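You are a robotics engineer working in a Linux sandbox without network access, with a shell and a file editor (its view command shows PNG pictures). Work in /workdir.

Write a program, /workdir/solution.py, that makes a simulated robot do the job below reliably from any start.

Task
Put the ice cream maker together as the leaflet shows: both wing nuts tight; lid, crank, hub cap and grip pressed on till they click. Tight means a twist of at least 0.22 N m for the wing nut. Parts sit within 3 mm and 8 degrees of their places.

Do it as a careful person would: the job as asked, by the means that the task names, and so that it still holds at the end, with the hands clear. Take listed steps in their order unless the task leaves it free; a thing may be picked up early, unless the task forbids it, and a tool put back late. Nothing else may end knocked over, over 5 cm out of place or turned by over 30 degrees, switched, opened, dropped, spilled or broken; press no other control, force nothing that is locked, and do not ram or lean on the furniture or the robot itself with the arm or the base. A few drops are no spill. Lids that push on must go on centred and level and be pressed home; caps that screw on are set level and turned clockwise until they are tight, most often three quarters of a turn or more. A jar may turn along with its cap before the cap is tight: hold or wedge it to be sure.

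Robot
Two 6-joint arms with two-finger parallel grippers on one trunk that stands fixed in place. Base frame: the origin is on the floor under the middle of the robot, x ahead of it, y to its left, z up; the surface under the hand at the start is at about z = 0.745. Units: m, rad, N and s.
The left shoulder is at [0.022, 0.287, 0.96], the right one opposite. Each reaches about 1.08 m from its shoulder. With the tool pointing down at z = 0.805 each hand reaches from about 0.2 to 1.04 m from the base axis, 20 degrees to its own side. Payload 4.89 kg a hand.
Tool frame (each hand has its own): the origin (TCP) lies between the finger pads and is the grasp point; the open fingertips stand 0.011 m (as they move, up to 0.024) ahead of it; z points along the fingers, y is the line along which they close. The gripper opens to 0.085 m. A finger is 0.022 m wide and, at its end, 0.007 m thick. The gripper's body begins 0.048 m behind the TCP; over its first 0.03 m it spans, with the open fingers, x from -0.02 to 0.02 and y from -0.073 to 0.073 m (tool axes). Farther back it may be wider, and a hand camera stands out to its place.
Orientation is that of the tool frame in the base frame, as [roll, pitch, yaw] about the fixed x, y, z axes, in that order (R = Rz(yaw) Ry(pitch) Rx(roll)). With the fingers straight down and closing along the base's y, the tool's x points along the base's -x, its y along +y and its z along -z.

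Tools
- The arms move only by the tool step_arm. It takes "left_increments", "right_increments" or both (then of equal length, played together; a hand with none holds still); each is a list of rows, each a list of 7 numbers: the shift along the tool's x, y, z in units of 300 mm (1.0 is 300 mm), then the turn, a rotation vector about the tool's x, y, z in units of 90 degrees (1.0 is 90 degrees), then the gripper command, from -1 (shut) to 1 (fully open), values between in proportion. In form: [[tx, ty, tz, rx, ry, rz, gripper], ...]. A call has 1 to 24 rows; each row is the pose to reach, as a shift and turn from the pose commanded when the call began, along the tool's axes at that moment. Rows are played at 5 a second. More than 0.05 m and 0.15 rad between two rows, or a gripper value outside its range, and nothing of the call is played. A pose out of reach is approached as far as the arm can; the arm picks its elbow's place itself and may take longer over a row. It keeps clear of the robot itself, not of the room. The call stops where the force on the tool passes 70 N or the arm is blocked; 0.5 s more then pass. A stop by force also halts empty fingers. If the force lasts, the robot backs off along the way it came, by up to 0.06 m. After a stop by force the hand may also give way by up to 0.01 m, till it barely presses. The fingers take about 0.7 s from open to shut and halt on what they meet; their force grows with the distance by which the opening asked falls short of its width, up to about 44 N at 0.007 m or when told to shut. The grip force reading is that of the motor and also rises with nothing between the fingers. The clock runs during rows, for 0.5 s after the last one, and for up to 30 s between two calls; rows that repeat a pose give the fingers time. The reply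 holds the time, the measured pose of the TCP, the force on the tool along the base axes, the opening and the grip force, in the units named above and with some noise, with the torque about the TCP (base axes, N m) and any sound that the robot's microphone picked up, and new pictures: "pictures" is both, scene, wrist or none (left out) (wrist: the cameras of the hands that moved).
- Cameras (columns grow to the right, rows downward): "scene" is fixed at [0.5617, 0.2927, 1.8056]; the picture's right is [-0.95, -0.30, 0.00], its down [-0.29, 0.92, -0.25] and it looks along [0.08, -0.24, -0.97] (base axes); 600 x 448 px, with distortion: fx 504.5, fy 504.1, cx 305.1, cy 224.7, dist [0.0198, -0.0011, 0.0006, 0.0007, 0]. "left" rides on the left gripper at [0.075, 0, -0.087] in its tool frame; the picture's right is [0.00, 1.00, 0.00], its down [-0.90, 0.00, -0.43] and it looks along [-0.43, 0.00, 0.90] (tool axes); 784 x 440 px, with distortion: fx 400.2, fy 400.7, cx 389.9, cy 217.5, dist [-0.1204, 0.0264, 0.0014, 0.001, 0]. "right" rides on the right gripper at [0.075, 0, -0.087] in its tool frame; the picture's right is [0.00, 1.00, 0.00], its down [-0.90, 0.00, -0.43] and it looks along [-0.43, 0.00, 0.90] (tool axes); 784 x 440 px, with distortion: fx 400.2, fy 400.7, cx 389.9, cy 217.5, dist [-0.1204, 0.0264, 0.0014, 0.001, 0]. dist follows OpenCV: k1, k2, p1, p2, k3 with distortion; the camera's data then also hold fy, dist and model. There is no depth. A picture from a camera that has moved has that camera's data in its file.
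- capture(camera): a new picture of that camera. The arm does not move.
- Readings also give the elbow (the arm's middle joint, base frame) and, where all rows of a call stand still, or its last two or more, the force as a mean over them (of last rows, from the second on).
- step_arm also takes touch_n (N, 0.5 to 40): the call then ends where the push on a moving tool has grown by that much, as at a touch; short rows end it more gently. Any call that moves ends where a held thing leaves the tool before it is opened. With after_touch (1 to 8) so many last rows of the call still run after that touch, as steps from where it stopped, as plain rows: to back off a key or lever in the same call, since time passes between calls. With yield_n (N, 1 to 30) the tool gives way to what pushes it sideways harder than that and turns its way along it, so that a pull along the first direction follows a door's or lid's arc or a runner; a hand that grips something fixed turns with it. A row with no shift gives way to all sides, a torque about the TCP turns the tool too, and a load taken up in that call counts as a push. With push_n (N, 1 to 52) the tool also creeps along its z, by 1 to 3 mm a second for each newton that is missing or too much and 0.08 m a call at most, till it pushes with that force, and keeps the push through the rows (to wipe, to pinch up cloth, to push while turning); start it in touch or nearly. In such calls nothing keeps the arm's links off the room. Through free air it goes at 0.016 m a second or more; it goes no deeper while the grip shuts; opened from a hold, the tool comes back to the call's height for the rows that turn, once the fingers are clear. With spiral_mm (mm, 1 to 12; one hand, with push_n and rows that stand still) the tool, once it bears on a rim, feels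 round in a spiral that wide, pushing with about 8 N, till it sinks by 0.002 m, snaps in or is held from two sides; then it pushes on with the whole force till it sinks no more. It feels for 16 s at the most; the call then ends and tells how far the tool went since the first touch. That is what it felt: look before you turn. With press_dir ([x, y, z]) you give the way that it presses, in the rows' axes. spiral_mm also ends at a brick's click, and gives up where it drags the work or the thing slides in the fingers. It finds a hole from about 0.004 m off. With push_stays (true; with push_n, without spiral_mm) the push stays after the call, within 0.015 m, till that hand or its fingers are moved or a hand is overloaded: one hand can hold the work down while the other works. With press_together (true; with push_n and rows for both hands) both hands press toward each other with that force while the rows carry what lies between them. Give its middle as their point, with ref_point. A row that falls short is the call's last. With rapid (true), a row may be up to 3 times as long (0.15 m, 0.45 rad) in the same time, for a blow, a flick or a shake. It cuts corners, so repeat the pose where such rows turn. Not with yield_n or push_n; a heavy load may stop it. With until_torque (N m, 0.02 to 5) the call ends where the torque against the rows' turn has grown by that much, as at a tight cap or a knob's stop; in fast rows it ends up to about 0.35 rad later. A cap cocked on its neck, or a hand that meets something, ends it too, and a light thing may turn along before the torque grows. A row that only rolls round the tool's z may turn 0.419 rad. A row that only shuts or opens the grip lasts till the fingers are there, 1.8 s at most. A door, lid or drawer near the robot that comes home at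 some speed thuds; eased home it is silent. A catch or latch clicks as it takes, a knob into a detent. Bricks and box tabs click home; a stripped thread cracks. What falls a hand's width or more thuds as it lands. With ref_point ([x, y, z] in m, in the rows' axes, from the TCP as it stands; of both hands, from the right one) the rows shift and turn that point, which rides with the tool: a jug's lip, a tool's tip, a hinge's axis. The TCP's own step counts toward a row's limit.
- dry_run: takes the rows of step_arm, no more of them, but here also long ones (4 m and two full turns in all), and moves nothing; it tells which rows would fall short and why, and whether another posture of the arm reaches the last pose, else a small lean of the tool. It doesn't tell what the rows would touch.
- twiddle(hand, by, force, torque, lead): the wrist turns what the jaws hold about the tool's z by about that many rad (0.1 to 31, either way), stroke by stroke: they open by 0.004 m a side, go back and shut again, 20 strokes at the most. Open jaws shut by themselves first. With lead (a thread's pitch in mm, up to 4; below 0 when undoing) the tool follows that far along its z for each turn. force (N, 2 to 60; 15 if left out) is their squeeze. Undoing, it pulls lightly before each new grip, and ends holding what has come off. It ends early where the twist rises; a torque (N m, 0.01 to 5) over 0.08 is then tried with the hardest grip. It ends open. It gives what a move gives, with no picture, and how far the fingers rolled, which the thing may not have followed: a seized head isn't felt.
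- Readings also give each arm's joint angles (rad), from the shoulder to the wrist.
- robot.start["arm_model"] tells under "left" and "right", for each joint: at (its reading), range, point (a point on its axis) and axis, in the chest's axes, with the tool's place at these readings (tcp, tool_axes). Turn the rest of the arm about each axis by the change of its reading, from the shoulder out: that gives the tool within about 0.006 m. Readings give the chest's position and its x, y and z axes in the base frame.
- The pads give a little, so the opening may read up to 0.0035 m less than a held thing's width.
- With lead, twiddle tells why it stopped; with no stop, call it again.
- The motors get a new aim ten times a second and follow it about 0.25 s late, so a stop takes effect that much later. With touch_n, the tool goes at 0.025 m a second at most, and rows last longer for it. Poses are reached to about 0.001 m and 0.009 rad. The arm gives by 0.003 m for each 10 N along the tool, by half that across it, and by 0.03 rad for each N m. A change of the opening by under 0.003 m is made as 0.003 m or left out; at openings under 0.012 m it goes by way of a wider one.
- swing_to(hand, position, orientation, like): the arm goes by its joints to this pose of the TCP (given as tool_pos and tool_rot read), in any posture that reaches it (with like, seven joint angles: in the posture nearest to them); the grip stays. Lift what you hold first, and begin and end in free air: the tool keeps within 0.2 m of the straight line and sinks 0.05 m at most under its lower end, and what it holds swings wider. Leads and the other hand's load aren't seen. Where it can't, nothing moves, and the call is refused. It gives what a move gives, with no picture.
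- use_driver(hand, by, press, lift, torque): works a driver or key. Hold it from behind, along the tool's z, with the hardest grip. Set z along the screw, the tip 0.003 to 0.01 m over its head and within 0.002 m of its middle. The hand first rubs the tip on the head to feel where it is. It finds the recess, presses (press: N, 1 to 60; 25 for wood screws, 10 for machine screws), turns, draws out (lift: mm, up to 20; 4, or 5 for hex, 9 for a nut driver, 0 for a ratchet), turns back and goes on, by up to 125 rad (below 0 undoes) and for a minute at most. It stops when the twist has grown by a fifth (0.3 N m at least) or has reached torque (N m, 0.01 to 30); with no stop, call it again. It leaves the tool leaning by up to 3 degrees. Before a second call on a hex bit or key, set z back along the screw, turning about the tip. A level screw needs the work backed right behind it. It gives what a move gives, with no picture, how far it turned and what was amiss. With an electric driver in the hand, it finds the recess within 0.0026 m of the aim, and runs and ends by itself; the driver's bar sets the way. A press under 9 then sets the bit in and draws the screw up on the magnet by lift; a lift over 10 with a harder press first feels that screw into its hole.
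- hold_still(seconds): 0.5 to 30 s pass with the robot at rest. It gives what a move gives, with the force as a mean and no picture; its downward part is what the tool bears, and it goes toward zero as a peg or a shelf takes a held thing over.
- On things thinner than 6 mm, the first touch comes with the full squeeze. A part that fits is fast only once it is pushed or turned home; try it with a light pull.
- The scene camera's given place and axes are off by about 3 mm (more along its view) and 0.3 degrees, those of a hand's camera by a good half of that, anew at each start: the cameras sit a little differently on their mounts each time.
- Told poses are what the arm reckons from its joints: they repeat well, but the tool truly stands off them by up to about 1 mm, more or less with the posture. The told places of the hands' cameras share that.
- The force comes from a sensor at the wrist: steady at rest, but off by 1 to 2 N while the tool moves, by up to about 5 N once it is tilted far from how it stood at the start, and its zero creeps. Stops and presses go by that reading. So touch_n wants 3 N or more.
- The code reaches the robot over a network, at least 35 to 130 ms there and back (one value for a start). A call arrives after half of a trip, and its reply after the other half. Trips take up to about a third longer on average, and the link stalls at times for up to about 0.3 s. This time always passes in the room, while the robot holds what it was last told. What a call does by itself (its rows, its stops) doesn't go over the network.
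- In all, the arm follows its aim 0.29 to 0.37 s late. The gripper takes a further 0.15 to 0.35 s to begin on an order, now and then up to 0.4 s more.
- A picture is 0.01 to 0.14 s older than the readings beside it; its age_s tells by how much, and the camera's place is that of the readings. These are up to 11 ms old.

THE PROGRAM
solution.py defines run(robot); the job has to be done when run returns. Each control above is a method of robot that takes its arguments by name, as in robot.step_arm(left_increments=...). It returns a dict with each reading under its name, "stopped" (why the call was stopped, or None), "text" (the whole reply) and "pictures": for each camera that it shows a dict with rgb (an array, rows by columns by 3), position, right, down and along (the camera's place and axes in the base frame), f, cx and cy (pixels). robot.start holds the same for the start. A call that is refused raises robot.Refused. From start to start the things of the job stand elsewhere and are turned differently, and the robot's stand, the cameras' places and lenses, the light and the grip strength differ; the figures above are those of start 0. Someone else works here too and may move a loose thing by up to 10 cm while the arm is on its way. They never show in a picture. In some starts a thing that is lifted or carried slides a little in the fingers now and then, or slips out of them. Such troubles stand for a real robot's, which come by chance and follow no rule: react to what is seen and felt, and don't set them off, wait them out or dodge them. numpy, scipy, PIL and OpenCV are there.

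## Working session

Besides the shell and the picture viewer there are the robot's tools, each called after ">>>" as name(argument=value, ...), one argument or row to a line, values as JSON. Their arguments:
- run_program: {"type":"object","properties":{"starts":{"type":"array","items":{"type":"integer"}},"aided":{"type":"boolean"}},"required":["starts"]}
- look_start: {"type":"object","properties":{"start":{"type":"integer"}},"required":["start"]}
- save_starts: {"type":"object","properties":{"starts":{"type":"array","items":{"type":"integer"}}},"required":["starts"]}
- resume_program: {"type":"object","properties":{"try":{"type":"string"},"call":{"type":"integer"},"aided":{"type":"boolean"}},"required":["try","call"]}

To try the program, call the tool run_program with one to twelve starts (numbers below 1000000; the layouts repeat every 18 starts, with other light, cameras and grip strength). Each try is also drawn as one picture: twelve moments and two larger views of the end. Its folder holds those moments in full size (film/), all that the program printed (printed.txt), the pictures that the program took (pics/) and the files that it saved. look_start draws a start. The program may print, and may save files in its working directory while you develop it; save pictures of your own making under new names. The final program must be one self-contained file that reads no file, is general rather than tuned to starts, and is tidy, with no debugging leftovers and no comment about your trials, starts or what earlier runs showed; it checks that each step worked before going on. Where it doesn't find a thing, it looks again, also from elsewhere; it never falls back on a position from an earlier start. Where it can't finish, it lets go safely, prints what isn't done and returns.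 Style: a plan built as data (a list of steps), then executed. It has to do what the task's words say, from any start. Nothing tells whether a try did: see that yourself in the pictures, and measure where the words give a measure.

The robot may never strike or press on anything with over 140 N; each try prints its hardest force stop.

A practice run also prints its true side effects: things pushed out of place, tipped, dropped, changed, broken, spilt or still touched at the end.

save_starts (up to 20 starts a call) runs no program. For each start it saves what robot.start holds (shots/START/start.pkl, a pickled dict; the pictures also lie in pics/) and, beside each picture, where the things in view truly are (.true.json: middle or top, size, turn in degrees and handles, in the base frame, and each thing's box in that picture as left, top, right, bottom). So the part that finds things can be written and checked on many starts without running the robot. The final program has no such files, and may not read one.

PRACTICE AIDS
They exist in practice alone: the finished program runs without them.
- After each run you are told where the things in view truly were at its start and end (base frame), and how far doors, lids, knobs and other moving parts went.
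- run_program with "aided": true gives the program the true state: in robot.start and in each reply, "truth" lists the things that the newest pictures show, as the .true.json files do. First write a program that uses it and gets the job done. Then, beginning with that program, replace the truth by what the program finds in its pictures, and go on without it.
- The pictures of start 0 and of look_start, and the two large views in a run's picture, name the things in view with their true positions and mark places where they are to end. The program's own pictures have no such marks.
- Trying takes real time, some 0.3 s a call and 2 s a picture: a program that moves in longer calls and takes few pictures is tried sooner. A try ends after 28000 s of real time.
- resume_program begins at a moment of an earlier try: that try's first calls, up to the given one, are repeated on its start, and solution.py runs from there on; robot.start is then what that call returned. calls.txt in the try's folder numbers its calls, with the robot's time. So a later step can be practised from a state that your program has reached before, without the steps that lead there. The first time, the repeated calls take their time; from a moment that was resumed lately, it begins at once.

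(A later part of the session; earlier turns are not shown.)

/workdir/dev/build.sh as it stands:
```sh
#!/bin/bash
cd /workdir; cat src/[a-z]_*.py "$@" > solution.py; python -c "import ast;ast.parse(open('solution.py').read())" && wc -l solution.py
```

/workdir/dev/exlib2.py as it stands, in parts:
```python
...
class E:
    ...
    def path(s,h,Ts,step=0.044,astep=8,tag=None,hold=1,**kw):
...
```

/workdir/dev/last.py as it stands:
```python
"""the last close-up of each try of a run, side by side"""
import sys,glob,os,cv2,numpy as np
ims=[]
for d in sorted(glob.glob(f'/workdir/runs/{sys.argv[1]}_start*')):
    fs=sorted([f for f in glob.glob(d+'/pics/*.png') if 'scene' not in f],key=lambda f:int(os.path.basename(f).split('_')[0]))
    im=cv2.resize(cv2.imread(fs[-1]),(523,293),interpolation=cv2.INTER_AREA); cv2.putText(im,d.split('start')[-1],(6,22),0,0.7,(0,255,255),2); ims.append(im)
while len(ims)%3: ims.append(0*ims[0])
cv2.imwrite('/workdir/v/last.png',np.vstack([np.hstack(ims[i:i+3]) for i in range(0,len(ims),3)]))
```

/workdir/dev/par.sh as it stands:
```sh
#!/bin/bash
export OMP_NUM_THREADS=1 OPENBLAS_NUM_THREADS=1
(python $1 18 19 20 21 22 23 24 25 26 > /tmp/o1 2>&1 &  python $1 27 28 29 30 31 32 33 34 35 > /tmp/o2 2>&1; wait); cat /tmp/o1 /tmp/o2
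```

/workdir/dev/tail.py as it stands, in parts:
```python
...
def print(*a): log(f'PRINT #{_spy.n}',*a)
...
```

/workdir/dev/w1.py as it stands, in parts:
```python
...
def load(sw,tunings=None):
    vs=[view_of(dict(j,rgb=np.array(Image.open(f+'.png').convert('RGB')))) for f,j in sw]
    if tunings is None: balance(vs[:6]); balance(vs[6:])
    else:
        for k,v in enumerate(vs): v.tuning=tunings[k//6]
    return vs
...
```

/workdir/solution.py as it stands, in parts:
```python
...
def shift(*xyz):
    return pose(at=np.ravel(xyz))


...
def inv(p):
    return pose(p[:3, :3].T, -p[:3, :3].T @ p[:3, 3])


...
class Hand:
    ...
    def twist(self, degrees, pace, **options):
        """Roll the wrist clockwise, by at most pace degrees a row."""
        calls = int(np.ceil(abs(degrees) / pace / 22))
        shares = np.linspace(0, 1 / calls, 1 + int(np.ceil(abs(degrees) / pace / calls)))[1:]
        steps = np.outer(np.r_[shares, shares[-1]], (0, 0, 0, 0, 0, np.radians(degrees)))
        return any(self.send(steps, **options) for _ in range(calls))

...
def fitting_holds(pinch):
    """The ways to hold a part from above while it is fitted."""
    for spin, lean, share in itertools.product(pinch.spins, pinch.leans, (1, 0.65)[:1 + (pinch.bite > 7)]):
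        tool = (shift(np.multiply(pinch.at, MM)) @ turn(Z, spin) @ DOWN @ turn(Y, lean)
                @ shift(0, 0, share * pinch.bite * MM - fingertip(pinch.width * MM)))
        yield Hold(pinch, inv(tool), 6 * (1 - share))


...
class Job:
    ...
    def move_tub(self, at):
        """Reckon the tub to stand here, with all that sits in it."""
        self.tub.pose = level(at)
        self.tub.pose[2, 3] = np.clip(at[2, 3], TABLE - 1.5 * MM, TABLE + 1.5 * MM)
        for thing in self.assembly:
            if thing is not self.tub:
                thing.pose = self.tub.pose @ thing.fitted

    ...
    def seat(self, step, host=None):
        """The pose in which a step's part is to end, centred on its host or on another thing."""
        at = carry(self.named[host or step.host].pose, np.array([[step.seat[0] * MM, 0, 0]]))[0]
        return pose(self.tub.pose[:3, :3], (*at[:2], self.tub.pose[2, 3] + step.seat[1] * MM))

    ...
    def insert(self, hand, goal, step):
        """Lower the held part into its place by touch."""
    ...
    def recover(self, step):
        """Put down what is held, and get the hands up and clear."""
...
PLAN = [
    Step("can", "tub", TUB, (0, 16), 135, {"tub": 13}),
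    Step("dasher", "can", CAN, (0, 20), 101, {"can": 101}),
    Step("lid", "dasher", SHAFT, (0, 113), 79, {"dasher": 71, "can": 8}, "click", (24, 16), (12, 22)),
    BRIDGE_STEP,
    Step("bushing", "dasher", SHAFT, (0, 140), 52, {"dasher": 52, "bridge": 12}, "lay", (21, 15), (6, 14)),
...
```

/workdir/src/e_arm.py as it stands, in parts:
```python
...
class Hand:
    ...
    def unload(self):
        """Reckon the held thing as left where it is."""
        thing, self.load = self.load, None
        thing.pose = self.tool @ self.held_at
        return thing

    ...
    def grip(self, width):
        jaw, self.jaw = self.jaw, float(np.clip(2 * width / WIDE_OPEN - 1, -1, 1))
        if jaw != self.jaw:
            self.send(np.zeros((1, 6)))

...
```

```bash
cd /workdir; sed -n 284,392p src/g_job.py; sed -n 1,204p src/e_arm.py; sed -n 258,290p src/e_arm.py
```

```text
    # ---- picking up and putting down

    def take(self, hand, thing, hold):
        """Close the fingers on a part."""
        tool = thing.pose @ inv(hold.at)
        self.use(hand).grip(hold.opening)
        hand.travel(tool @ shift(0, 0, -0.05))
        fit = refine(thing.shape, thing.pose, [hand.look()], self.room.bodies([thing]), (1, 1, 0.3, 0.5, 0.5, 1),
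                     blurs=(2, 1.3, 0.8))
        if fit.seen[0] > 0.3 and fit.share < 0.55 * thing.plain and thing.fitted is None:
            thing.pose = None
            raise Trouble(f"the {thing.name} has moved")
        self.misses += 1
        for back, speed in ((0.008, 0.025), (0, 0.015)):
            stopped = hand.slide(tool @ shift(0, 0, -back), speed, touch_n=5)
            if stopped and gap(hand.tool, tool)[0] > 0.0025:
                raise Trouble(f"the fingers met something on their way to the {thing.name}")
        if hold.grazes:
            growth = fingertip(hold.pinch.width * MM) - fingertip(hold.opening)
            if not stopped:
                hand.slide(shift(0, 0, -3 * MM) @ hand.tool @ shift(0, 0, growth), 0.004, touch_n=3)
            hand.slide(hand.tool @ shift(0, 0, -growth))
        missed = (inv(hand.tool) @ tool)[:3, 3] * (1, 0, 1)
        hand.tare()
        hand.grip(0)
        if hand.width < 0.003 and thing.fitted is not None:
            thing.pose = thing.fitted = None
        if abs(hand.width - hold.pinch.width * MM) > 0.003:
            hand.grip(hold.opening)
            raise Trouble(f"the fingers didn't close on the {thing.name} as they should")
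        hand.load, hand.held_at, hand.held_width = thing, shift(missed) @ hold.at, hand.width
        hand.taken_from, thing.pose, thing.fitted, self.misses = thing.pose, None, None, 0

    def lift(self, hand):
        hand.slide(shift(0, 0, 0.035) @ hand.tool, 0.05)

    def land(self, hand, tool):
        """Go down to about this pose, till the hand touches something."""
        for height, speed, newtons in ((0.007, 0.025, 4), (-0.005, 0.008, 3), (-0.04, 0.012, 3)):
            if hand.slide(shift(0, 0, height) @ tool, speed, touch_n=newtons):
                break

    def set_down(self, hand, goal, hold=None):
        """Put the held part down in this pose."""
        hand.travel(shift(0, 0, 0.025) @ goal @ inv(hand.held_at))
        if hold:
            self.gauge(hand, hold, hand.look())
        self.land(hand, goal @ inv(hand.held_at))
        hand.let_go()

    def hold_to_fit(self, step, pinches):
        """The hand and the hold with which a step's part can go straight to its place, if there are such."""
        thing = self.named[step.part]
        spins = range(0, 360, 15 if step.finish == "screw" or not thing.alike else 360 // thing.alike)
        goals = np.array([self.seat(step) @ turn(Z, spin) for spin in spins])
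        choices = [hold for pinch in pinches for hold in fitting_holds(pinch)]
        for hand in self.hands_for(thing):
            hold = tilt(thing.pose) < 25 and best_hold(hand, thing, choices, goals, 0, (step.entry + 15) * MM)
            if hold:
                return hand, hold
        return None

    def hold_to_stand(self, step, last=False, skewed=False):
        """The hand and the hold with which a step's part is best set on a free spot, from which it can go on."""
        thing = self.named[step.part]
        lying = thing.pose

        def suits(goal):
            thing.pose = goal if not 15 < tilt(goal) < 30 else level(goal)
            fits = self.hold_to_fit(step, thing.pinches[:1]) if tilt(goal) < 30 else self.hold_to_stand(step, True)
            thing.pose = lying
            return fits

        choices = [hold for pinch in thing.pinches for hold in lifting_holds(pinch, lying, skewed)]
        goals, costs = resting_goals(self.room, thing, lying[2, :3], 2 if last else 6)
        if last:
            better = np.array([tilt(goal) < tilt(lying) - 25 for goal in goals], bool)
            goals, costs = goals[better], costs[better]
        ways = [(hand, best_hold(hand, thing, choices, goals, costs, 0.03, None if last else suits))
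                for hand in self.hands]
        return min((way for way in ways if way[1]), key=lambda way: way[1].cost, default=None)

    def stand_up(self, step):
        """Move a part to a free spot, as nearly upright as one hold allows; tells whether there is a way."""
        hand, hold = self.hold_to_stand(step) or self.hold_to_stand(step, skewed=True) or (None, None)
        if hold:
            self.take(hand, self.named[step.part], hold)
            self.lift(hand)
            self.set_down(hand, hold.goal, hold)
        return bool(hold)

    def drag(self, thing):
        """Set the fingertips on a part that they can't get round, and draw it to where they can."""
        self.misses, choices = 0, drags(self.hands, thing)
        for hand in self.hands_for(thing):
            tool, way = best_drag(hand, thing, *choices) or (None, None)
            if tool is not None:
                self.use(hand).grip(0)
                hand.travel(shift(0, 0, 0.025) @ tool)
                self.land(hand, tool)
                hand.bear_down(5, np.outer(np.clip(np.linspace(-0.4, 1.1, 24), 0, 1), way))
                thing.pose = shift(way) @ thing.pose
                hand.let_go()
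                return
        raise Trouble(f"the fingers can't get at the {thing.name}")

    def prepare(self, step, threaded):
        """Find a step's part, and stand it up if need be; gives the hand and the hold to fit it with."""


# ---------------------------------------------------------------- arms

DOWN = pose(np.diag([-1.0, 1, -1]))
UPPER_ARM, FOREARM, WRIST, WRIST_ASIDE, TOOL_LENGTH = 0.425, 0.392, 0.1, 0.134, 0.242
WIDE_OPEN = 0.085
MOST_ROLL = 2.97


class Trouble(Exception):
    """A step didn't go as it should."""


class Lost(Trouble):
    """A part is nowhere to be seen."""


class Blocked(Trouble):
    """Things stand in the way, or are reckoned to."""


@functools.lru_cache(maxsize=None)
def gripper_skin(width_mm):
    """Points on the gripper in the tool frame, and the extra room that each needs."""
    pieces = [carry(at, shape.skin) for shape, at in gripper(width_mm * MM)] + [HOUSING.skin]
    room = [np.full(len(points), extra * MM) for points, extra in zip(pieces, (0, 0, 1.5, 1.5, 4, 4))]
    return np.vstack(pieces), np.concatenate(room)


class Hand:
    """One arm with its gripper and camera."""

    def __init__(self, robot, side, room, latest):
        self.robot, self.side, self.room, self.latest = robot, side, room, latest
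        self.sign = 1 if side == "left" else -1
        self.base = np.add(latest["chest position"], robot.start["arm_model"][side]["point"][0])
        self.jaw = 1.0
        self.load = None  # the thing that it holds
        self.held_at = np.eye(4)  # the pose of that thing in the tool frame
        self.held_width = 0.0
        self.taken_from = None  # the pose in which that thing lay
        self.clicks = 0  # how often a part was heard to click home, less how often to pop out
        self.idle = np.zeros(3), np.zeros(3)  # the readings of force and torque in free air
        self.lens = View(robot.start["pictures"][side], CAMERA)

    # ---- readings

    @property
    def tool(self):
        turned = Rotation.from_euler("xyz", self.latest[self.side + "_tool_rot"])
        return pose(turned.as_matrix(), self.latest[self.side + "_tool_pos"])

    @property
    def width(self):
        return float(np.clip(self.latest[self.side + "_gripper_width"], 0, WIDE_OPEN))

    @property
    def force(self):
        return np.array(self.latest[self.side + "_ft_force"])

    @property
    def torque(self):
        return np.array(self.latest[self.side + "_ft_torque"])

    @property
    def drag(self):
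        """The level part of the force that things put on the hand."""
        return (self.force - self.idle[0]) * (1, 1, 0)

    @property
    def resistance(self):
        """The torque against a clockwise turn."""
        return (self.torque - self.idle[1])[2]

    @property
    def roll(self):
        return self.posture(self.tool[None])[1][0]

    # ---- where the arm can go

    def posture(self, tools):
        """For a stack of tool poses: in reach or not, the wrist's roll, its zero, points along the links."""
        x, z = tools[:, :3, 0], tools[:, :3, 2]
        wrist = tools[:, :3, 3] - TOOL_LENGTH * z - self.base
        aside = np.minimum(WRIST_ASIDE / np.maximum(norm(wrist[:, :2]), 1e-6), 1)
        waist = np.arctan2(wrist[:, 1], wrist[:, 0]) + self.sign * np.arcsin(aside)
        out = np.c_[np.cos(waist), np.sin(waist), 0 * waist]
        left = np.cross(Z, out)
        zero = unit(np.cross(left, z))
        knee = wrist + WRIST * zero
        ahead, up = np.sum(knee * out, 1), knee[:, 2]
        cosine = (ahead ** 2 + up ** 2 - UPPER_ARM ** 2 - FOREARM ** 2) / (2 * UPPER_ARM * FOREARM)
        bend = np.arccos(np.clip(cosine, -1, 1))
        lean = np.arctan2(ahead, up) - np.arctan2(FOREARM * np.sin(bend), UPPER_ARM + FOREARM * np.cos(bend))
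        roll = np.arctan2(np.sum(np.cross(zero, x) * z, 1), np.sum(zero * x, 1))
        good = ((bend > 0.3) & (bend < 2.6) & (ahead > 0.15) & (np.abs(roll) < MOST_ROLL)
                & (np.abs(np.sum(z * left, 1)) < 0.9))
        elbow = UPPER_ARM * (np.sin(lean)[:, None] * out + np.cos(lean)[:, None] * Z)
        across = self.sign * WRIST_ASIDE * left
        links = [wrist + k * z for k in (0.04, 0, -0.03)] + [knee + k * across for k in (-0.2, 0.2, 0.6)]
        links += [knee + across + k * (elbow - knee - across) for k in np.linspace(0, 1, 8)]
        return good, roll, zero, np.stack(links, 1) + self.base

    def reaches(self, *tools):
        return bool(self.posture(np.array(tools))[0].all())

    def clearance(self, tools, width=None, skip=(), load=None):
        """For each tool pose, how far arm, gripper and load keep from the table and the things on it."""
        tools = np.array(tools)
        points, extra = gripper_skin(round(self.width / MM if width is None else width / MM))
        if load is None and self.load:
            load = self.load.shape, self.held_at
        if load:
            skin = carry(load[1], load[0].skin[::len(load[0].skin) // 500 + 1])
            points, extra = np.vstack([points, skin]), np.r_[extra, np.zeros(len(skin))]
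        near = (self.room.distance(carry(tools, points), skip) - extra).min(1)
        return np.minimum(near, self.room.distance(self.posture(tools)[3], skip, far=0.1).min(1) - 0.06)

    def way(self, start, goal, spacing=0.046, turning=0.135):
        """Poses from start to goal: a straight line, with the wrist's roll kept inside its range."""
        shares = np.linspace(0, 1, 41)[:, None]
        out = np.tile(np.eye(4), (len(shares), 1, 1))
        out[:, :3, 3] = start[:3, 3] + shares * (goal[:3, 3] - start[:3, 3])
        out[:, :3, 2] = z = unit(start[:3, 2] + shares * (goal[:3, 2] - start[:3, 2]))
        first, last = self.posture(np.array([start, goal]))[1]
        roll, zero = first + shares * (last - first), self.posture(out)[2]
        out[:, :3, 0] = np.cos(roll) * zero + np.sin(roll) * np.cross(z, zero)
        out[:, :3, 1] = np.cross(z, out[:, :3, 0])
        turns = norm(rotvec(np.swapaxes(out[:-1, :3, :3], 1, 2) @ out[1:, :3, :3]))
        effort = np.r_[0, np.cumsum(np.maximum(gap(start, goal)[0] / 40 / spacing, turns / turning) + 1e-9)]
        marks = np.interp(np.linspace(0, effort[-1], int(np.ceil(effort[-1])) + 1)[1:], effort, np.arange(41))
        return np.array([blend(out[min(int(m), 39)], out[min(int(m), 39) + 1], m - min(int(m), 39))[0] for m in marks])

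    def raised(self, tool, height):
        """The pose lifted to a height, and drawn in as far as the arm needs for that."""
        tool = shift(0, 0, max(0, height - tool[2, 3])) @ tool
        inward = unit((self.base - tool[:3, 3]) * (1, 1, 0))
        for back in np.arange(0, 0.2, 0.02):
            if self.reaches(shift(back * inward) @ tool):
                return shift(back * inward) @ tool
        return tool

    def is_clear(self, start, goal, room):
        tools = self.way(start, goal, 0.02, 0.12)
        return self.clearance(tools).min() > room

    def way_out(self, tool, room):
        """The nearest pose beside this one that has a clear way to it and a clear way up."""
        for aside in np.vstack([[0, 0], *[circle(far, count=8) for far in (0.02, 0.045, 0.08)]]):
            out = shift(*aside, 0) @ tool
            above = self.raised(out, 1.05)
            if self.reaches(out) and self.is_clear(tool, out, room) and self.is_clear(out, above, room):
                return out
        return tool

    def arch(self, start, goal, room, margin=0.025):
        """The corners of the lowest clear way up, over and down to a pose; None if there is none."""
        best, most = None, 1.5 * MM
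        for height in [0, *np.arange(min(start[2, 3], goal[2, 3]) + 0.03, 1.22, 0.03)]:
            stops = [start, self.raised(start, height), self.raised(goal, height), goal]
            legs = [self.way(a, b, 0.02, 0.12) for a, b in zip(stops[1:], stops[2:])]
            over = self.clearance(legs[0]).min() if self.posture(np.concatenate(legs)[1:])[0].all() else 0
            if over > most and self.is_clear(*stops[:2], room) and self.is_clear(*stops[2:], MM):
                best, most = stops, over
                if over > margin:
                    break
        return best

    def skim(self, start, goal, room, margin=0.025):
        """Stops on a way that keeps a load as low over the things as is safe; None if there is none."""
        stops = np.concatenate([[start], self.way(start, goal, 0.02, 0.13)])
        heights, low = stops[:, 2, 3], np.ones(len(stops), bool)
        heights[:] = heights.min()
        while low.any() and heights.max() < 1.22:
            low[low] = self.clearance(stops[low]) < margin
            heights[low] += 0.01
        heights[[0, -1]] = np.maximum(heights[[0, -1]], (start[2, 3], goal[2, 3]))
        ridge = np.minimum(np.maximum.accumulate(heights), np.maximum.accumulate(heights[::-1])[::-1])
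        heights[:] = maximum_filter1d(ridge, 3)
        clear = (self.reaches(*stops) and self.clearance(stops).min() > margin / 2
                 and self.is_clear(start, stops[0], room) and self.is_clear(stops[-1], goal, MM))
        return list(stops) if clear else None

    def route(self, goal):
        """Poses along a clear way to a pose."""
        start = self.tool
        room = min(MM, self.clearance([start])[0] - 2 * MM)
        stops = (self.load and self.skim(start, goal, room) or self.arch(start, goal, room)
                 or self.arch(self.way_out(start, room), self.way_out(goal, MM), room))
        if not stops:
            raise Blocked(f"the {self.side} arm finds no clear way")
        legs = [(a, b) for a, b in zip([start, *stops], [*stops, goal]) if max(gap(a, b)) > 1e-6] or [(start, goal)]
        return np.concatenate([self.way(a, b, self.spacing(a, b)) for a, b in legs])

    def spacing(self, start, goal):
        """How far to go in a row: least when coming down among the things."""
        if goal[2, 3] < min(1.0, start[2, 3] - 0.01):
            return min(0.018 * gap(start, goal)[0] / (start[2, 3] - goal[2, 3]), 0.024)
        return 0.024 if self.load else 0.046

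    # ---- moving

    def send(self, steps, **options):
    def bear_down(self, newtons, shifts=np.zeros((6, 3))):
        """Push straight down, while making level shifts."""
        self.send(np.c_[shifts @ self.tool[:3, :3], 0 * shifts], push_n=newtons, press_dir=(-self.tool[2, :3]).tolist())

    def tare(self):
        """Take the readings of a hand that touches nothing."""
        self.idle = self.force, self.torque

    def ease(self):
        """Give way sideways, till the hand no longer drags at what it holds."""
        for _ in range(4):
            if norm(self.drag) > 2.5:
                self.slide(shift(min(0.2 * norm(self.drag), 1) * MM * unit(self.drag)) @ self.tool)

    def grip(self, width):
        jaw, self.jaw = self.jaw, float(np.clip(2 * width / WIDE_OPEN - 1, -1, 1))
        if jaw != self.jaw:
            self.send(np.zeros((1, 6)))

    def let_go(self):
        """Open the fingers a little, draw them back till they are clear, and open them wide."""
        if self.load:
            self.unload()
            self.grip(self.width + 0.012)
        backs = [self.tool @ shift(0, 0, -back) for back in np.arange(0.035, 0.2, 0.015)]
        clear = np.minimum(self.clearance(backs), self.clearance(backs, WIDE_OPEN)) > 0.008
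        back = backs[np.argmax(clear)]
        for _ in range(3):  # after a push, a part of the way goes into taking that off
            if gap(self.tool, back)[0] > 0.004:
                self.slide(back, 0.08)
        self.grip(WIDE_OPEN)

    def park(self):
```

```bash
cd /workdir; python - <<'E'
p='src/e_arm.py'
s=open(p).read()
old='''        if self.load:
            self.unload()
            self.grip(self.width + 0.012)
        backs ='''
new='''        if self.load:
            self.unload()
        if self.jaw == -1 and self.width > 0.002:  # also where a part has only turned in them
            self.grip(max(self.width, self.held_width) + 0.012)
        backs ='''
assert old in s
open(p,'w').write(s.replace(old,new))
E
grep -n "opening" src/f_grasp.py | head -20; grep -n "grip(" src/*.py; ls; ls runs 2>/dev/null | tail
```

```text
27:    opening: float = WIDE_OPEN
107:    """Set the opening with which the fingers come down best round a part, and tell what that costs."""
115:        opening = min(width + spare * MM, WIDE_OPEN)
116:        cost += crowding(hand.clearance(way, opening).min())
118:            best, hold.opening = cost, opening
147:            opening = min(choices[k].pinch.width * MM + 0.012, WIDE_OPEN)
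148:            costs[k, g] += crowding(hand.clearance(way, opening, [thing]).min())
src/e_arm.py:272:    def grip(self, width):
src/e_arm.py:282:            self.grip(max(self.width, self.held_width) + 0.012)
src/e_arm.py:289:        self.grip(WIDE_OPEN)
src/g_job.py:290:        self.use(hand).grip(hold.opening)
src/g_job.py:309:        hand.grip(0)
src/g_job.py:313:            hand.grip(hold.opening)
src/g_job.py:382:                self.use(hand).grip(0)
src/g_job.py:504:        hand.grip(apart * MM)
src/g_job.py:536:    def regrip(self, hand, at):
src/g_job.py:540:        hand.grip(0.058)
src/g_job.py:545:        hand.grip(0)
src/g_job.py:547:            hand.grip(0.058)
src/g_job.py:588:            self.regrip(hand, (*(start + hand.tool[:2, 3]) / 2, self.seat(step)[2, 3] + height))
data
dev
montage.py
pics
runs
shots
solution.py
src
start0
v
036_start2024
036_start2028
036_start2031
036_start2032
036_start2033
036_start3006
036_start3008
037_start2031
038_start2031
039_start2031
```

```bash
cd /workdir; dev/build.sh; awk 'length>120' solution.py | wc -l; md5sum solution.py; python -m pyflakes solution.py 2>/dev/null | head; cat runs/036_start2031/printed.txt; (time dev/par.sh dev/p1.py) 2>&1 | grep -E '!!|Error|Trace|real' | head
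```

```text
2245 solution.py
0
c1dc4652a3b45b7ecc2b7e052fa9afea  solution.py
can: the can slipped out of the fingers
can: in its place
dasher: in its place
lid: clicked home
bridge: in its place
bushing: the bushing slipped out of the fingers
bushing: in its place
bridge: in its place
first wing nut: tight at 0.37 N m
second wing nut: the second wing nut slipped out of the fingers
second wing nut: tight at 0.43 N m
crank: clicked home
hub cap: clicked home
grip: clicked home
The ice cream maker is put together.
real	2m24.787s
```

>>> run_program(
  starts=[2031,3007,3009,3010,3011,3012],
)

```text
start 2031: the program ran to its end; ended at 1326 s after 662 calls; force stops 0; side effects: none; picture: runs/040_start2031/film.png
truly, at the start (base frame, m): ice cream maker tub middle [0.614, 0.085, 0.826], turned -95.0 degrees; cream can middle [0.709, 0.413, 0.807], turned 98.0 degrees; dasher middle [0.738, 0.304, 0.841], turned 58.0 degrees; freezer bridge middle [0.733, -0.155, 0.769], turned 78.0 degrees; shaft bushing middle [0.769, 0.506, 0.755], turned 95.0 degrees; cream can lid middle [0.505, 0.485, 0.767], turned -125.0 degrees; wing nut middle [0.626, -0.071, 0.765], turned -89.0 degrees; wing nut middle [0.567, -0.208, 0.765], turned 43.0 degrees; freezer crank middle [0.472, -0.157, 0.762], turned 46.0 degrees; hub cap middle [0.587, -0.304, 0.764], turned -25.0 degrees; crank grip middle [0.71, -0.344, 0.758], turned -75.0 degrees; second ice cream maker parts board middle [0.62, -0.19, 0.759], turned -90.0 degrees; first ice cream maker parts board middle [0.619, 0.426, 0.756], turned -91.0 degrees; ice cream maker leaflet middle [0.969, 0.191, 0.878], turned -82.0 degrees
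truly, at the end (base frame, m): ice cream maker tub middle [0.614, 0.084, 0.826], turned -96.0 degrees; cream can middle [0.615, 0.084, 0.813], turned 76.0 degrees; dasher middle [0.615, 0.084, 0.851], turned 84.0 degrees; freezer bridge middle [0.614, 0.084, 0.891], turned 84.0 degrees; shaft bushing middle [0.614, 0.084, 0.895], turned 60.0 degrees; cream can lid middle [0.615, 0.084, 0.87], turned -179.0 degrees; wing nut middle [0.623, 0.177, 0.907], turned -156.0 degrees; wing nut middle [0.605, -0.01, 0.907], turned 10.0 degrees; freezer crank middle [0.611, 0.053, 0.929], turned -96.0 degrees; hub cap middle [0.615, 0.084, 0.937], turned 19.0 degrees; crank grip middle [0.608, 0.019, 0.953], turned 22.0 degrees; first ice cream maker parts board middle [0.619, 0.426, 0.756], turned -91.0 degrees
can: in its place
dasher: in its place
lid: clicked home
bridge: in its place
bushing: in its place
bridge: in its place
first wing nut: tight at 0.45 N m
second wing nut: tight at 0.43 N m
crank: clicked home
hub cap: clicked home
grip: clicked home
The ice cream maker is put together.

start 3007: the program ran to its end; ended at 1303 s after 673 calls; force stops 0; side effects: none; picture: runs/040_start3007/film.png
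truly, at the start (base frame, m): ice cream maker tub middle [0.72, 0.147, 0.826], turned -30.0 degrees; cream can middle [0.817, 0.509, 0.807], turned 69.0 degrees; dasher middle [0.886, 0.375, 0.841], turned -152.0 degrees; freezer bridge middle [0.87, -0.14, 0.769], turned -90.0 degrees; shaft bushing middle [0.711, 0.371, 0.765], turned -30.0 degrees; cream can lid middle [0.629, 0.569, 0.765], turned 26.0 degrees; wing nut middle [0.751, -0.019, 0.765], turned 168.0 degrees; wing nut middle [0.748, -0.112, 0.765], turned -177.0 degrees; freezer crank middle [0.69, -0.088, 0.777], turned -90.0 degrees; hub cap middle [0.726, -0.166, 0.764], turned 85.0 degrees; crank grip middle [0.736, -0.325, 0.758], turned -133.0 degrees; first ice cream maker parts board middle [0.767, 0.459, 0.756], turned -95.0 degrees; second ice cream maker parts board middle [0.77, -0.14, 0.759], turned -90.0 degrees
truly, at the end (base frame, m): ice cream maker tub middle [0.72, 0.147, 0.826], turned -32.0 degrees; cream can middle [0.72, 0.147, 0.813], turned 39.0 degrees; freezer bridge middle [0.719, 0.147, 0.891], turned 148.0 degrees; shaft bushing middle [0.719, 0.147, 0.895], turned -60.0 degrees; cream can lid middle [0.72, 0.147, 0.87], turned -25.0 degrees; wing nut middle [0.64, 0.197, 0.907], turned -153.0 degrees; wing nut middle [0.799, 0.098, 0.907], turned 150.0 degrees; freezer crank middle [0.747, 0.13, 0.929], turned -31.0 degrees; hub cap middle [0.719, 0.147, 0.937], turned 97.0 degrees; crank grip middle [0.776, 0.112, 0.953], turned 176.0 degrees; first ice cream maker parts board middle [0.767, 0.459, 0.756], turned -95.0 degrees
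can: the can slipped out of the fingers
can: in its place
dasher: in its place
lid: clicked home
bridge: in its place
bushing: in its place
bridge: in its place
first wing nut: tight at 0.36 N m
second wing nut: tight at 0.43 N m
crank: clicked home
hub cap: clicked home
grip: clicked home
The ice cream maker is put together.

start 3009: the program ran to its end; ended at 1242 s after 628 calls; force stops 0; side effects: none; picture: runs/040_start3009/film.png
truly, at the start (base frame, m): ice cream maker tub middle [0.69, -0.05, 0.826], turned -90.0 degrees; cream can middle [0.687, 0.374, 0.805], turned -8.0 degrees; dasher middle [0.803, 0.122, 0.841], turned -126.0 degrees; freezer bridge middle [0.776, -0.331, 0.767], turned -107.0 degrees; shaft bushing middle [0.555, 0.104, 0.765], turned -29.0 degrees; cream can lid middle [0.578, 0.317, 0.767], turned 97.0 degrees; wing nut middle [0.557, -0.323, 0.765], turned -175.0 degrees; wing nut middle [0.603, -0.353, 0.765], turned -84.0 degrees; freezer crank middle [0.555, -0.211, 0.764], turned -96.0 degrees; hub cap middle [0.653, -0.47, 0.764], turned -77.0 degrees; crank grip middle [0.555, -0.382, 0.768], turned 169.0 degrees; first ice cream maker parts board middle [0.665, 0.22, 0.756], turned -89.0 degrees; second ice cream maker parts board middle [0.644, -0.338, 0.759], turned -92.0 degrees
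truly, at the end (base frame, m): ice cream maker tub middle [0.69, -0.051, 0.826], turned -90.0 degrees; cream can middle [0.69, -0.05, 0.813], turned -51.0 degrees; dasher middle [0.691, -0.049, 0.851], turned -91.0 degrees; freezer bridge middle [0.691, -0.05, 0.891], turned -90.0 degrees; shaft bushing middle [0.691, -0.05, 0.895], turned -37.0 degrees; cream can lid middle [0.69, -0.05, 0.87], turned 60.0 degrees; wing nut middle [0.69, 0.043, 0.907], turned -164.0 degrees; wing nut middle [0.689, -0.145, 0.907], turned 3.0 degrees; freezer crank middle [0.691, -0.081, 0.929], turned -89.0 degrees; hub cap middle [0.691, -0.049, 0.937], turned -47.0 degrees; crank grip middle [0.692, -0.115, 0.953], turned -137.0 degrees; second ice cream maker parts board middle [0.644, -0.338, 0.759], turned -92.0 degrees
can: in its place
dasher: in its place
lid: clicked home
bridge: in its place
bushing: in its place
bridge: in its place
first wing nut: tight at 0.35 N m
second wing nut: tight at 0.37 N m
crank: clicked home
hub cap: clicked home
grip: clicked home
The ice cream maker is put together.

start 3010: the program ran to its end; ended at 1230 s after 646 calls; force stops 0; side effects: none; picture: runs/040_start3010/film.png
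truly, at the start (base frame, m): ice cream maker tub middle [0.773, 0.012, 0.826], turned -93.0 degrees; cream can middle [0.914, 0.266, 0.807], turned 19.0 degrees; dasher middle [0.651, 0.225, 0.841], turned -179.0 degrees; freezer bridge middle [0.87, -0.29, 0.769], turned -90.0 degrees; shaft bushing middle [0.828, 0.227, 0.765], turned -11.0 degrees; cream can lid middle [0.637, 0.43, 0.763], turned -179.0 degrees; wing nut middle [0.631, -0.255, 0.765], turned 60.0 degrees; wing nut middle [0.653, -0.138, 0.754], turned -168.0 degrees; freezer crank middle [0.69, -0.238, 0.777], turned -90.0 degrees; hub cap middle [0.811, -0.458, 0.754], turned -53.0 degrees; crank grip middle [0.818, -0.403, 0.768], turned -176.0 degrees; second ice cream maker parts board middle [0.77, -0.29, 0.759], turned -90.0 degrees; first ice cream maker parts board middle [0.778, 0.305, 0.756], turned -89.0 degrees
truly, at the end (base frame, m): ice cream maker tub middle [0.773, 0.012, 0.826], turned -93.0 degrees; cream can middle [0.773, 0.012, 0.813], turned -1.0 degrees; dasher middle [0.774, 0.012, 0.851], turned 89.0 degrees; freezer bridge middle [0.773, 0.012, 0.891], turned 87.0 degrees; shaft bushing middle [0.774, 0.012, 0.895], turned -28.0 degrees; cream can lid middle [0.773, 0.012, 0.87], turned 140.0 degrees; wing nut middle [0.778, 0.106, 0.907], turned 148.0 degrees; wing nut middle [0.768, -0.082, 0.907], turned -179.0 degrees; freezer crank middle [0.773, -0.02, 0.929], turned -91.0 degrees; hub cap middle [0.774, 0.012, 0.937], turned 44.0 degrees; crank grip middle [0.772, -0.054, 0.953], turned -40.0 degrees
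can: in its place
dasher: in its place
lid: clicked home
bridge: in its place
bushing: in its place
bridge: in its place
first wing nut: tight at 0.35 N m
second wing nut: tight at 0.36 N m
crank: clicked home
hub cap: clicked home
grip: clicked home
The ice cream maker is put together.

start 3011: the program ran to its end; ended at 1486 s after 746 calls; force stops 0; side effects: none; picture: runs/040_start3011/film.png
truly, at the start (base frame, m): ice cream maker tub middle [0.697, 0.095, 0.826], turned 170.0 degrees; cream can middle [0.784, 0.5, 0.807], turned -4.0 degrees; dasher middle [0.789, 0.321, 0.841], turned 44.0 degrees; freezer bridge middle [0.82, -0.19, 0.769], turned -90.0 degrees; shaft bushing middle [0.664, 0.354, 0.765], turned -113.0 degrees; cream can lid middle [0.628, 0.529, 0.767], turned 21.0 degrees; wing nut middle [0.701, -0.138, 0.765], turned 170.0 degrees; wing nut middle [0.776, -0.061, 0.765], turned -85.0 degrees; freezer crank middle [0.64, -0.138, 0.777], turned -90.0 degrees; hub cap middle [0.59, -0.284, 0.764], turned -2.0 degrees; crank grip middle [0.77, -0.383, 0.758], turned 136.0 degrees; first ice cream maker parts board middle [0.696, 0.411, 0.756], turned -90.0 degrees; second ice cream maker parts board middle [0.72, -0.19, 0.759], turned -90.0 degrees
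truly, at the end (base frame, m): ice cream maker tub middle [0.699, 0.094, 0.826], turned 170.0 degrees; cream can middle [0.699, 0.093, 0.813], turned -20.0 degrees; dasher middle [0.699, 0.093, 0.851], turned -9.0 degrees; freezer bridge middle [0.698, 0.093, 0.891], turned 170.0 degrees; shaft bushing middle [0.698, 0.093, 0.895], turned -127.0 degrees; cream can lid middle [0.699, 0.093, 0.87], turned -17.0 degrees; wing nut middle [0.791, 0.078, 0.907], turned -175.0 degrees; wing nut middle [0.606, 0.11, 0.907], turned -161.0 degrees; freezer crank middle [0.667, 0.098, 0.929], turned 170.0 degrees; hub cap middle [0.699, 0.093, 0.937], turned 27.0 degrees; crank grip middle [0.634, 0.104, 0.953], turned 97.0 degrees; first ice cream maker parts board middle [0.696, 0.411, 0.756], turned -90.0 degrees
can: the can slipped out of the fingers
can: the can slipped out of the fingers
can: the can slipped out of the fingers
can: in its place
dasher: in its place
lid: clicked home
bridge: in its place
bushing: in its place
bridge: in its place
first wing nut: tight at 0.43 N m
second wing nut: tight at 0.35 N m
crank: clicked home
hub cap: clicked home
grip: clicked home
The ice cream maker is put together.

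start 3012: the program ran to its end; ended at 1337 s after 674 calls; force stops 0; side effects: none; picture: runs/040_start3012/film.png
truly, at the start (base frame, m): ice cream maker tub middle [0.654, -0.021, 0.826], turned -82.0 degrees; cream can middle [0.794, 0.407, 0.807], turned -18.0 degrees; dasher middle [0.604, 0.155, 0.841], turned 20.0 degrees; freezer bridge middle [0.854, -0.286, 0.765], turned 122.0 degrees; shaft bushing middle [0.658, 0.231, 0.765], turned -85.0 degrees; cream can lid middle [0.656, 0.325, 0.767], turned 75.0 degrees; wing nut middle [0.792, -0.124, 0.753], turned -169.0 degrees; wing nut middle [0.689, -0.247, 0.765], turned 65.0 degrees; freezer crank middle [0.64, -0.238, 0.777], turned -90.0 degrees; hub cap middle [0.748, -0.345, 0.764], turned -24.0 degrees; crank grip middle [0.775, -0.433, 0.763], turned -134.0 degrees; second ice cream maker parts board middle [0.72, -0.29, 0.759], turned -90.0 degrees; first ice cream maker parts board middle [0.713, 0.295, 0.756], turned -85.0 degrees
truly, at the end (base frame, m): ice cream maker tub middle [0.654, -0.022, 0.826], turned -84.0 degrees; freezer bridge middle [0.654, -0.023, 0.891], turned -83.0 degrees; shaft bushing middle [0.654, -0.023, 0.895], turned -102.0 degrees; cream can lid middle [0.654, -0.022, 0.87], turned 60.0 degrees; wing nut middle [0.643, 0.072, 0.907], turned -157.0 degrees; wing nut middle [0.664, -0.115, 0.907], turned -7.0 degrees; freezer crank middle [0.658, -0.054, 0.929], turned -83.0 degrees; hub cap middle [0.654, -0.023, 0.937], turned -1.0 degrees; crank grip middle [0.662, -0.088, 0.953], turned -125.0 degrees; first ice cream maker parts board middle [0.713, 0.295, 0.756], turned -85.0 degrees
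can: in its place
dasher: in its place
lid: clicked home
bridge: in its place
bushing: in its place
bridge: in its place
first wing nut: tight at 0.39 N m
second wing nut: tight at 0.36 N m
crank: clicked home
hub cap: clicked home
grip: clicked home
The ice cream maker is put together.
```

```bash
cd /workdir; cp solution.py dev/solution_040.py; python dev/last.py 040; cat dev/tail.py | head -70; cat dev/build.sh
```

```text
# ================= development logging
import pickle, traceback, time
np.set_printoptions(precision=1, suppress=True, linewidth=200)
_log=open('log.txt','w'); _print=print
def log(*a): _log.write(' '.join(map(str,a))+'\n'); _log.flush()
def print(*a): log(f'PRINT #{_spy.n}',*a)
_TN={'tub':'ice cream maker tub','can':'cream can','dasher':'dasher','bridge':'freezer bridge','bushing':'shaft bushing','lid':'cream can lid','first wing nut':'wing nut','second wing nut':'wing nut','crank':'freezer crank','hub cap':'hub cap','grip':'crank grip'}
_all={}
class Spy:
    def __init__(s,r): s.r=r; s.start=r.start; s.Refused=r.Refused; s.truth=[]; s.n=0; s.t=0; s.pics=[]
    def __getattr__(s,name):
        def call(**k):
            s.n+=1; r=getattr(s.r,name)(**k)
            if name=='capture':
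                if r.get('truth'):
                    s.truth=r['truth']
                    for q in s.truth: _all[q['name'],tuple(np.round(q['centre'][:2],2)) if q['name']=='wing nut' else 0]=q
                return r
            s.t=r['time_s']; h=k.get('hand') or ('left' if 'left_increments' in k else 'right')
            opts={a:b for a,b in k.items() if 'increments' not in a and a!='press_dir'}
            extra={a[:28]:str(b)[:90] for a,b in r.items() if not a.startswith(('left_','right_','chest','stopped')) and a not in('text','pictures','time_s','truth') and 'joints allow' not in a}
            rows=k.get(h+'_increments',[])
            if opts or extra or r['stopped'] or len(rows)==1 or r[h+'_ft_force'][2]>20:
                log(f"   #{s.n} t={s.t} {h[0]} n={len(rows)} p={np.array(r[h+'_tool_pos'])*1000} F={r[h+'_ft_force']} Mz={r[h+'_ft_torque'][2]} w={r[h+'_gripper_width']*1000:.1f}",opts or '',(r['stopped'] or '')[14:70].split(': ')[-1],extra or '')
            return r
        return call
def _err(name,shape,at):
    ts=[t for t in _spy.truth if t['name']==_TN.get(name)]
    if at is None: return 'none'
    c=carry(at,shape.middle[None])[0]; out=f"c={c*1000} yaw={heading(at[:3,0]):.0f} tilt={tilt(at):.1f}"
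    if ts:
        t=min(ts,key=lambda t:norm(c-t['centre'])); out+=f" ERR={(c-t['centre'])*1000} true yaw={t['yaw']} tilt={t['tilt']}"
    return out
_fits=[]; _refine=refine
def refine(*a,**k):
    f=_refine(*a,**k); _fits.append(f); del _fits[:-80]; return f
def _fit(f): return f"share={f.share:.2f} {np.array(f.shares)*100} seen={np.array(f.seen)*100}" if f else 'nofit'
def _wrap(cls,name,after=None,before=None):
    f=getattr(cls,name)
    def g(self,*a,**k):
        pre=before(self,*a,**k) if before else None
        r=f(self,*a,**k)
        if after: after(self,r,pre,*a,**k)
        return r
    setattr(cls,name,g)
def _sv(j):
    out=[]
    for t in j.room.things:
        ts=[q for q in _all.values() if q['name']==_TN.get(t.name)]
        if t.fitted is None and t.name in _TN: out.append(t.name.split()[-1]+':'+('NONE' if t.pose is None else '?' if not ts else f"{min(norm(t.middle-q['centre']) for q in ts)*1000:.0f}"))
    return ' '.join(out)+f" tub={j.tub.middle*1000} yaw={heading(j.tub.pose[:3,0]):.0f} true={[q['yaw'] for q in _all.values() if 'tub' in q['name']]} boards={[(j.named[k].middle[:2]*100).round().tolist() for k in ('right board','left board') if j.named[k].pose is not None]}"
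_wrap(Job,'survey',lambda j,r,p:log(f'survey #{_spy.n} t={_spy.t}',_sv(j)))
_wrap(Room,'polish',lambda j,r,p,t,at,v:log(f' polish #{_spy.n}',t.name,_fit(r),_err(t.name,t.shape,r.pose)))
_wrap(Job,'sight',lambda j,r,p,st,v:log(f' sight #{_spy.n}',st.host,_fit(_fits[-1]),'moved',(j.seat(st)[:3,3]-p[:3,3])*1000,_err(st.host,j.named[st.host].shape,j.named[st.host].pose)),lambda j,st,v:j.seat(st))
_wrap(Job,'fit_tub',lambda j,r,p,v,*a:a or log(f' tub #{_spy.n}',_fit(r),'moved',(r.pose-j.tub.pose)[:3,3]*1000,f"{heading(r.pose[:3,0])-heading(j.tub.pose[:3,0]):.2f}"))
def _g(j,r,p,h,hold,v):
    r=max(_fits,key=lambda f:f.share+0.08*(f is _fits[0]))
    got=inv(v.eye@inv(h.lens.eye))@r.pose; pin=np.array([hold.pinch.at])*MM
    log(f' gauge #{_spy.n}',_fit(r),'shift',(carry(got,pin)-carry(p,pin))[0]*1000,'turn',np.degrees(rotvec(got@inv(p))),'SLID' if h.held_at is not p else '',_err(h.load.name,h.load.shape,h.tool@h.held_at))
_wrap(Job,'gauge',_g,lambda j,h,*a,**k:_fits.clear() or h.held_at)
_wrap(Job,'take',lambda j,r,p,h,t,hold:log(f' took #{_spy.n}',_fit(_fits[-1]),f'w={h.width*1000:.1f}'),lambda j,h,t,hold:log(f' take #{_spy.n}',h.side,t.name,hold.pinch.at,f'open={hold.opening*1000:.0f} cost={hold.cost:.1f} lean {180-tilt(t.pose@inv(hold.at)):.0f}->{180-tilt(hold.goal@inv(hold.at)):.0f} tilt {tilt(t.pose):.0f}->{tilt(hold.goal):.0f}',hold.goal[:3,3]*1000))
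_wrap(Job,'drag',lambda j,r,p,t:log(f' dragged #{_spy.n}',t.name,t.middle*1000),lambda j,t:log(f' drag #{_spy.n}',t.name,t.middle*1000))
_wrap(Job,'fit',None,lambda j,st:log(f'STEP {st.part} t={_spy.t} #{_spy.n}'))
_wrap(Job,'pass_ledge',lambda j,r,p,h,g,st,l:log(f' ledge #{_spy.n} {l} calls={_spy.n-p} off={(r-g)[:2,3]*1000} h={j.height(h,st):.1f}'),lambda *a:_spy.n)
_wrap(Job,'drop',lambda j,r,p,h,g,st,l:r or log(f' catch #{_spy.n} h={j.height(h,st):.1f} aim={(g-j.seat(st))[:2,3]*1000} foot={(h.tool@h.held_at-j.seat(st))[:2,3]*1000} F={h.force}'))
_wrap(Job,'dip',lambda j,r,p,h,g,st,l:log(f' dip #{_spy.n} {r} h={j.height(h,st):.1f} aim={(g-j.seat(st))[:2,3]*1000} foot={(h.tool@h.held_at-j.seat(st))[:2,3]*1000} F={h.force}'))
_fit0=Job.fit
def _fit1(j,st):
#!/bin/bash
cd /workdir; cat src/[a-z]_*.py "$@" > solution.py; python -c "import ast;ast.parse(open('solution.py').read())" && wc -l solution.py
```

View /workdir/v/last.png

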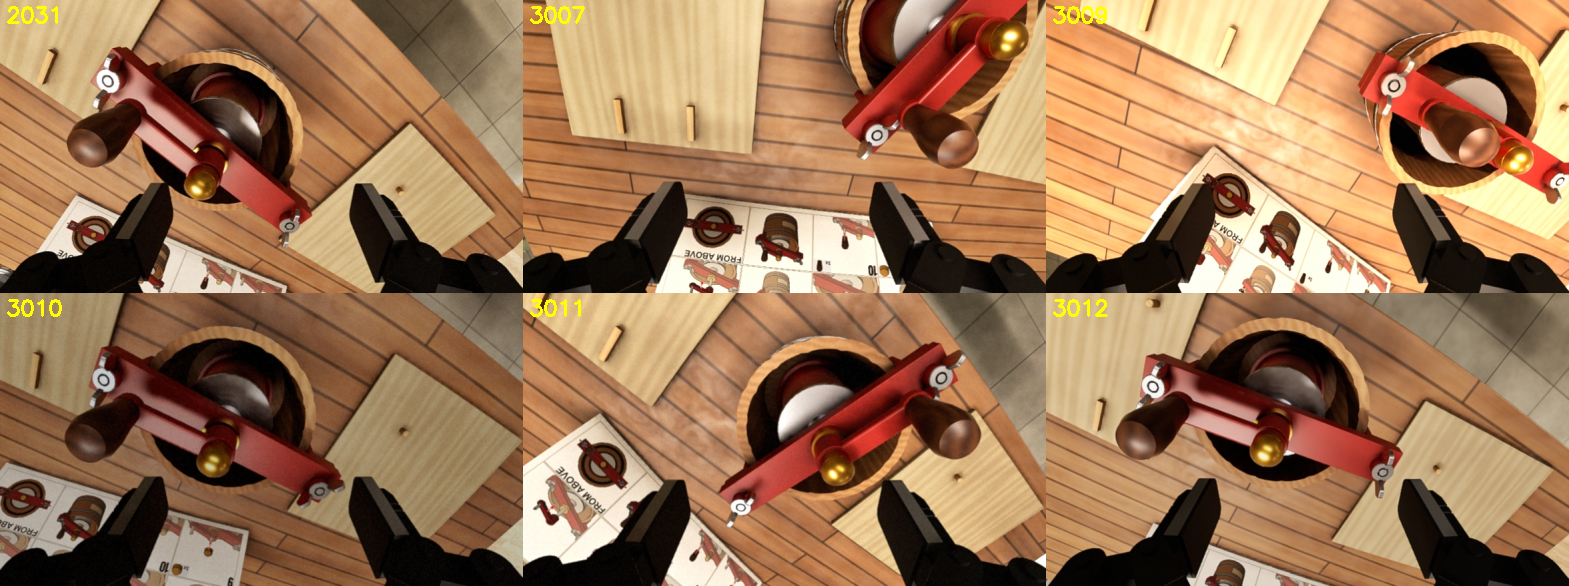

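```bash
cd /workdir; cat > dev/t_letgo.py <<'E'
import sys, pickle, glob, numpy as np
sys.path.insert(0,'/workdir')
import solution as S
from scipy.spatial.transform import Rotation as R
start=pickle.load(open(sorted(glob.glob('/workdir/shots/*/start.pkl'))[0],'rb'))
class Stub:
    class Refused(Exception): pass
    def __init__(s): s.start=start; s.state={k:v for k,v in start.items() if k!='pictures'}; s.between=0; s.log=[]
    def step_arm(s,**k):
        side='left' if 'left_increments' in k else 'right'; r=np.array(k[side+'_increments'])[-1]
        Rm=R.from_euler('xyz',s.state[side+'_tool_rot']); p=np.array(s.state[side+'_tool_pos'])+Rm.apply(r[:3]*.3)
        s.state[side+'_tool_pos']=p.tolist(); s.state[side+'_tool_rot']=(Rm*R.from_rotvec(r[3:6]*np.pi/2)).as_euler('xyz').tolist()
        s.state[side+'_gripper_width']=max((r[6]+1)/2*.085,s.between)
        s.log.append((round(p[2]*1000),round(s.state[side+'_gripper_width']*1000,1)))
        return dict(s.state,stopped=None)
for label,left in (('nut turned, fingers on its hub',.0168),('part gone, fingers empty',0.)):
    r=Stub(); j=S.Job(r); j.move_tub(S.shift(.65,0,S.TABLE)); st=S.PLAN[7]; h=j.hands[0]; nut=j.named[st.part]
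    h.held_at=next(S.fitting_holds(nut.pinches[1])).at
    tool=j.seat(st)@S.inv(h.held_at)
    r.state['left_tool_pos']=tool[:3,3].tolist(); r.state['left_tool_rot']=R.from_matrix(tool[:3,:3]).as_euler('xyz').tolist()
    j.latest.update(r.state); r.between=.0417; h.grip(0); h.load,h.held_width=nut,h.width
    r.between=left; r.log.clear()
    try: h.twist(3,1.5)
    except S.Trouble as t: print(label,'->',t)
    j.recover(st); print('   (z mm, opening mm):',r.log)
E
python dev/t_letgo.py; md5sum solution.py
```

```text
nut turned, fingers on its hub -> the second wing nut slipped out of the fingers
   (z mm, opening mm): [(928, 16.8), (928, np.float64(53.7)), (963, np.float64(53.7)), (963, np.float64(85.0)), (1060, np.float64(85.0))]
part gone, fingers empty -> the second wing nut slipped out of the fingers
   (z mm, opening mm): [(928, np.float64(0.0)), (963, np.float64(0.0)), (963, np.float64(85.0)), (1060, np.float64(85.0))]
c1dc4652a3b45b7ecc2b7e052fa9afea  solution.py
```

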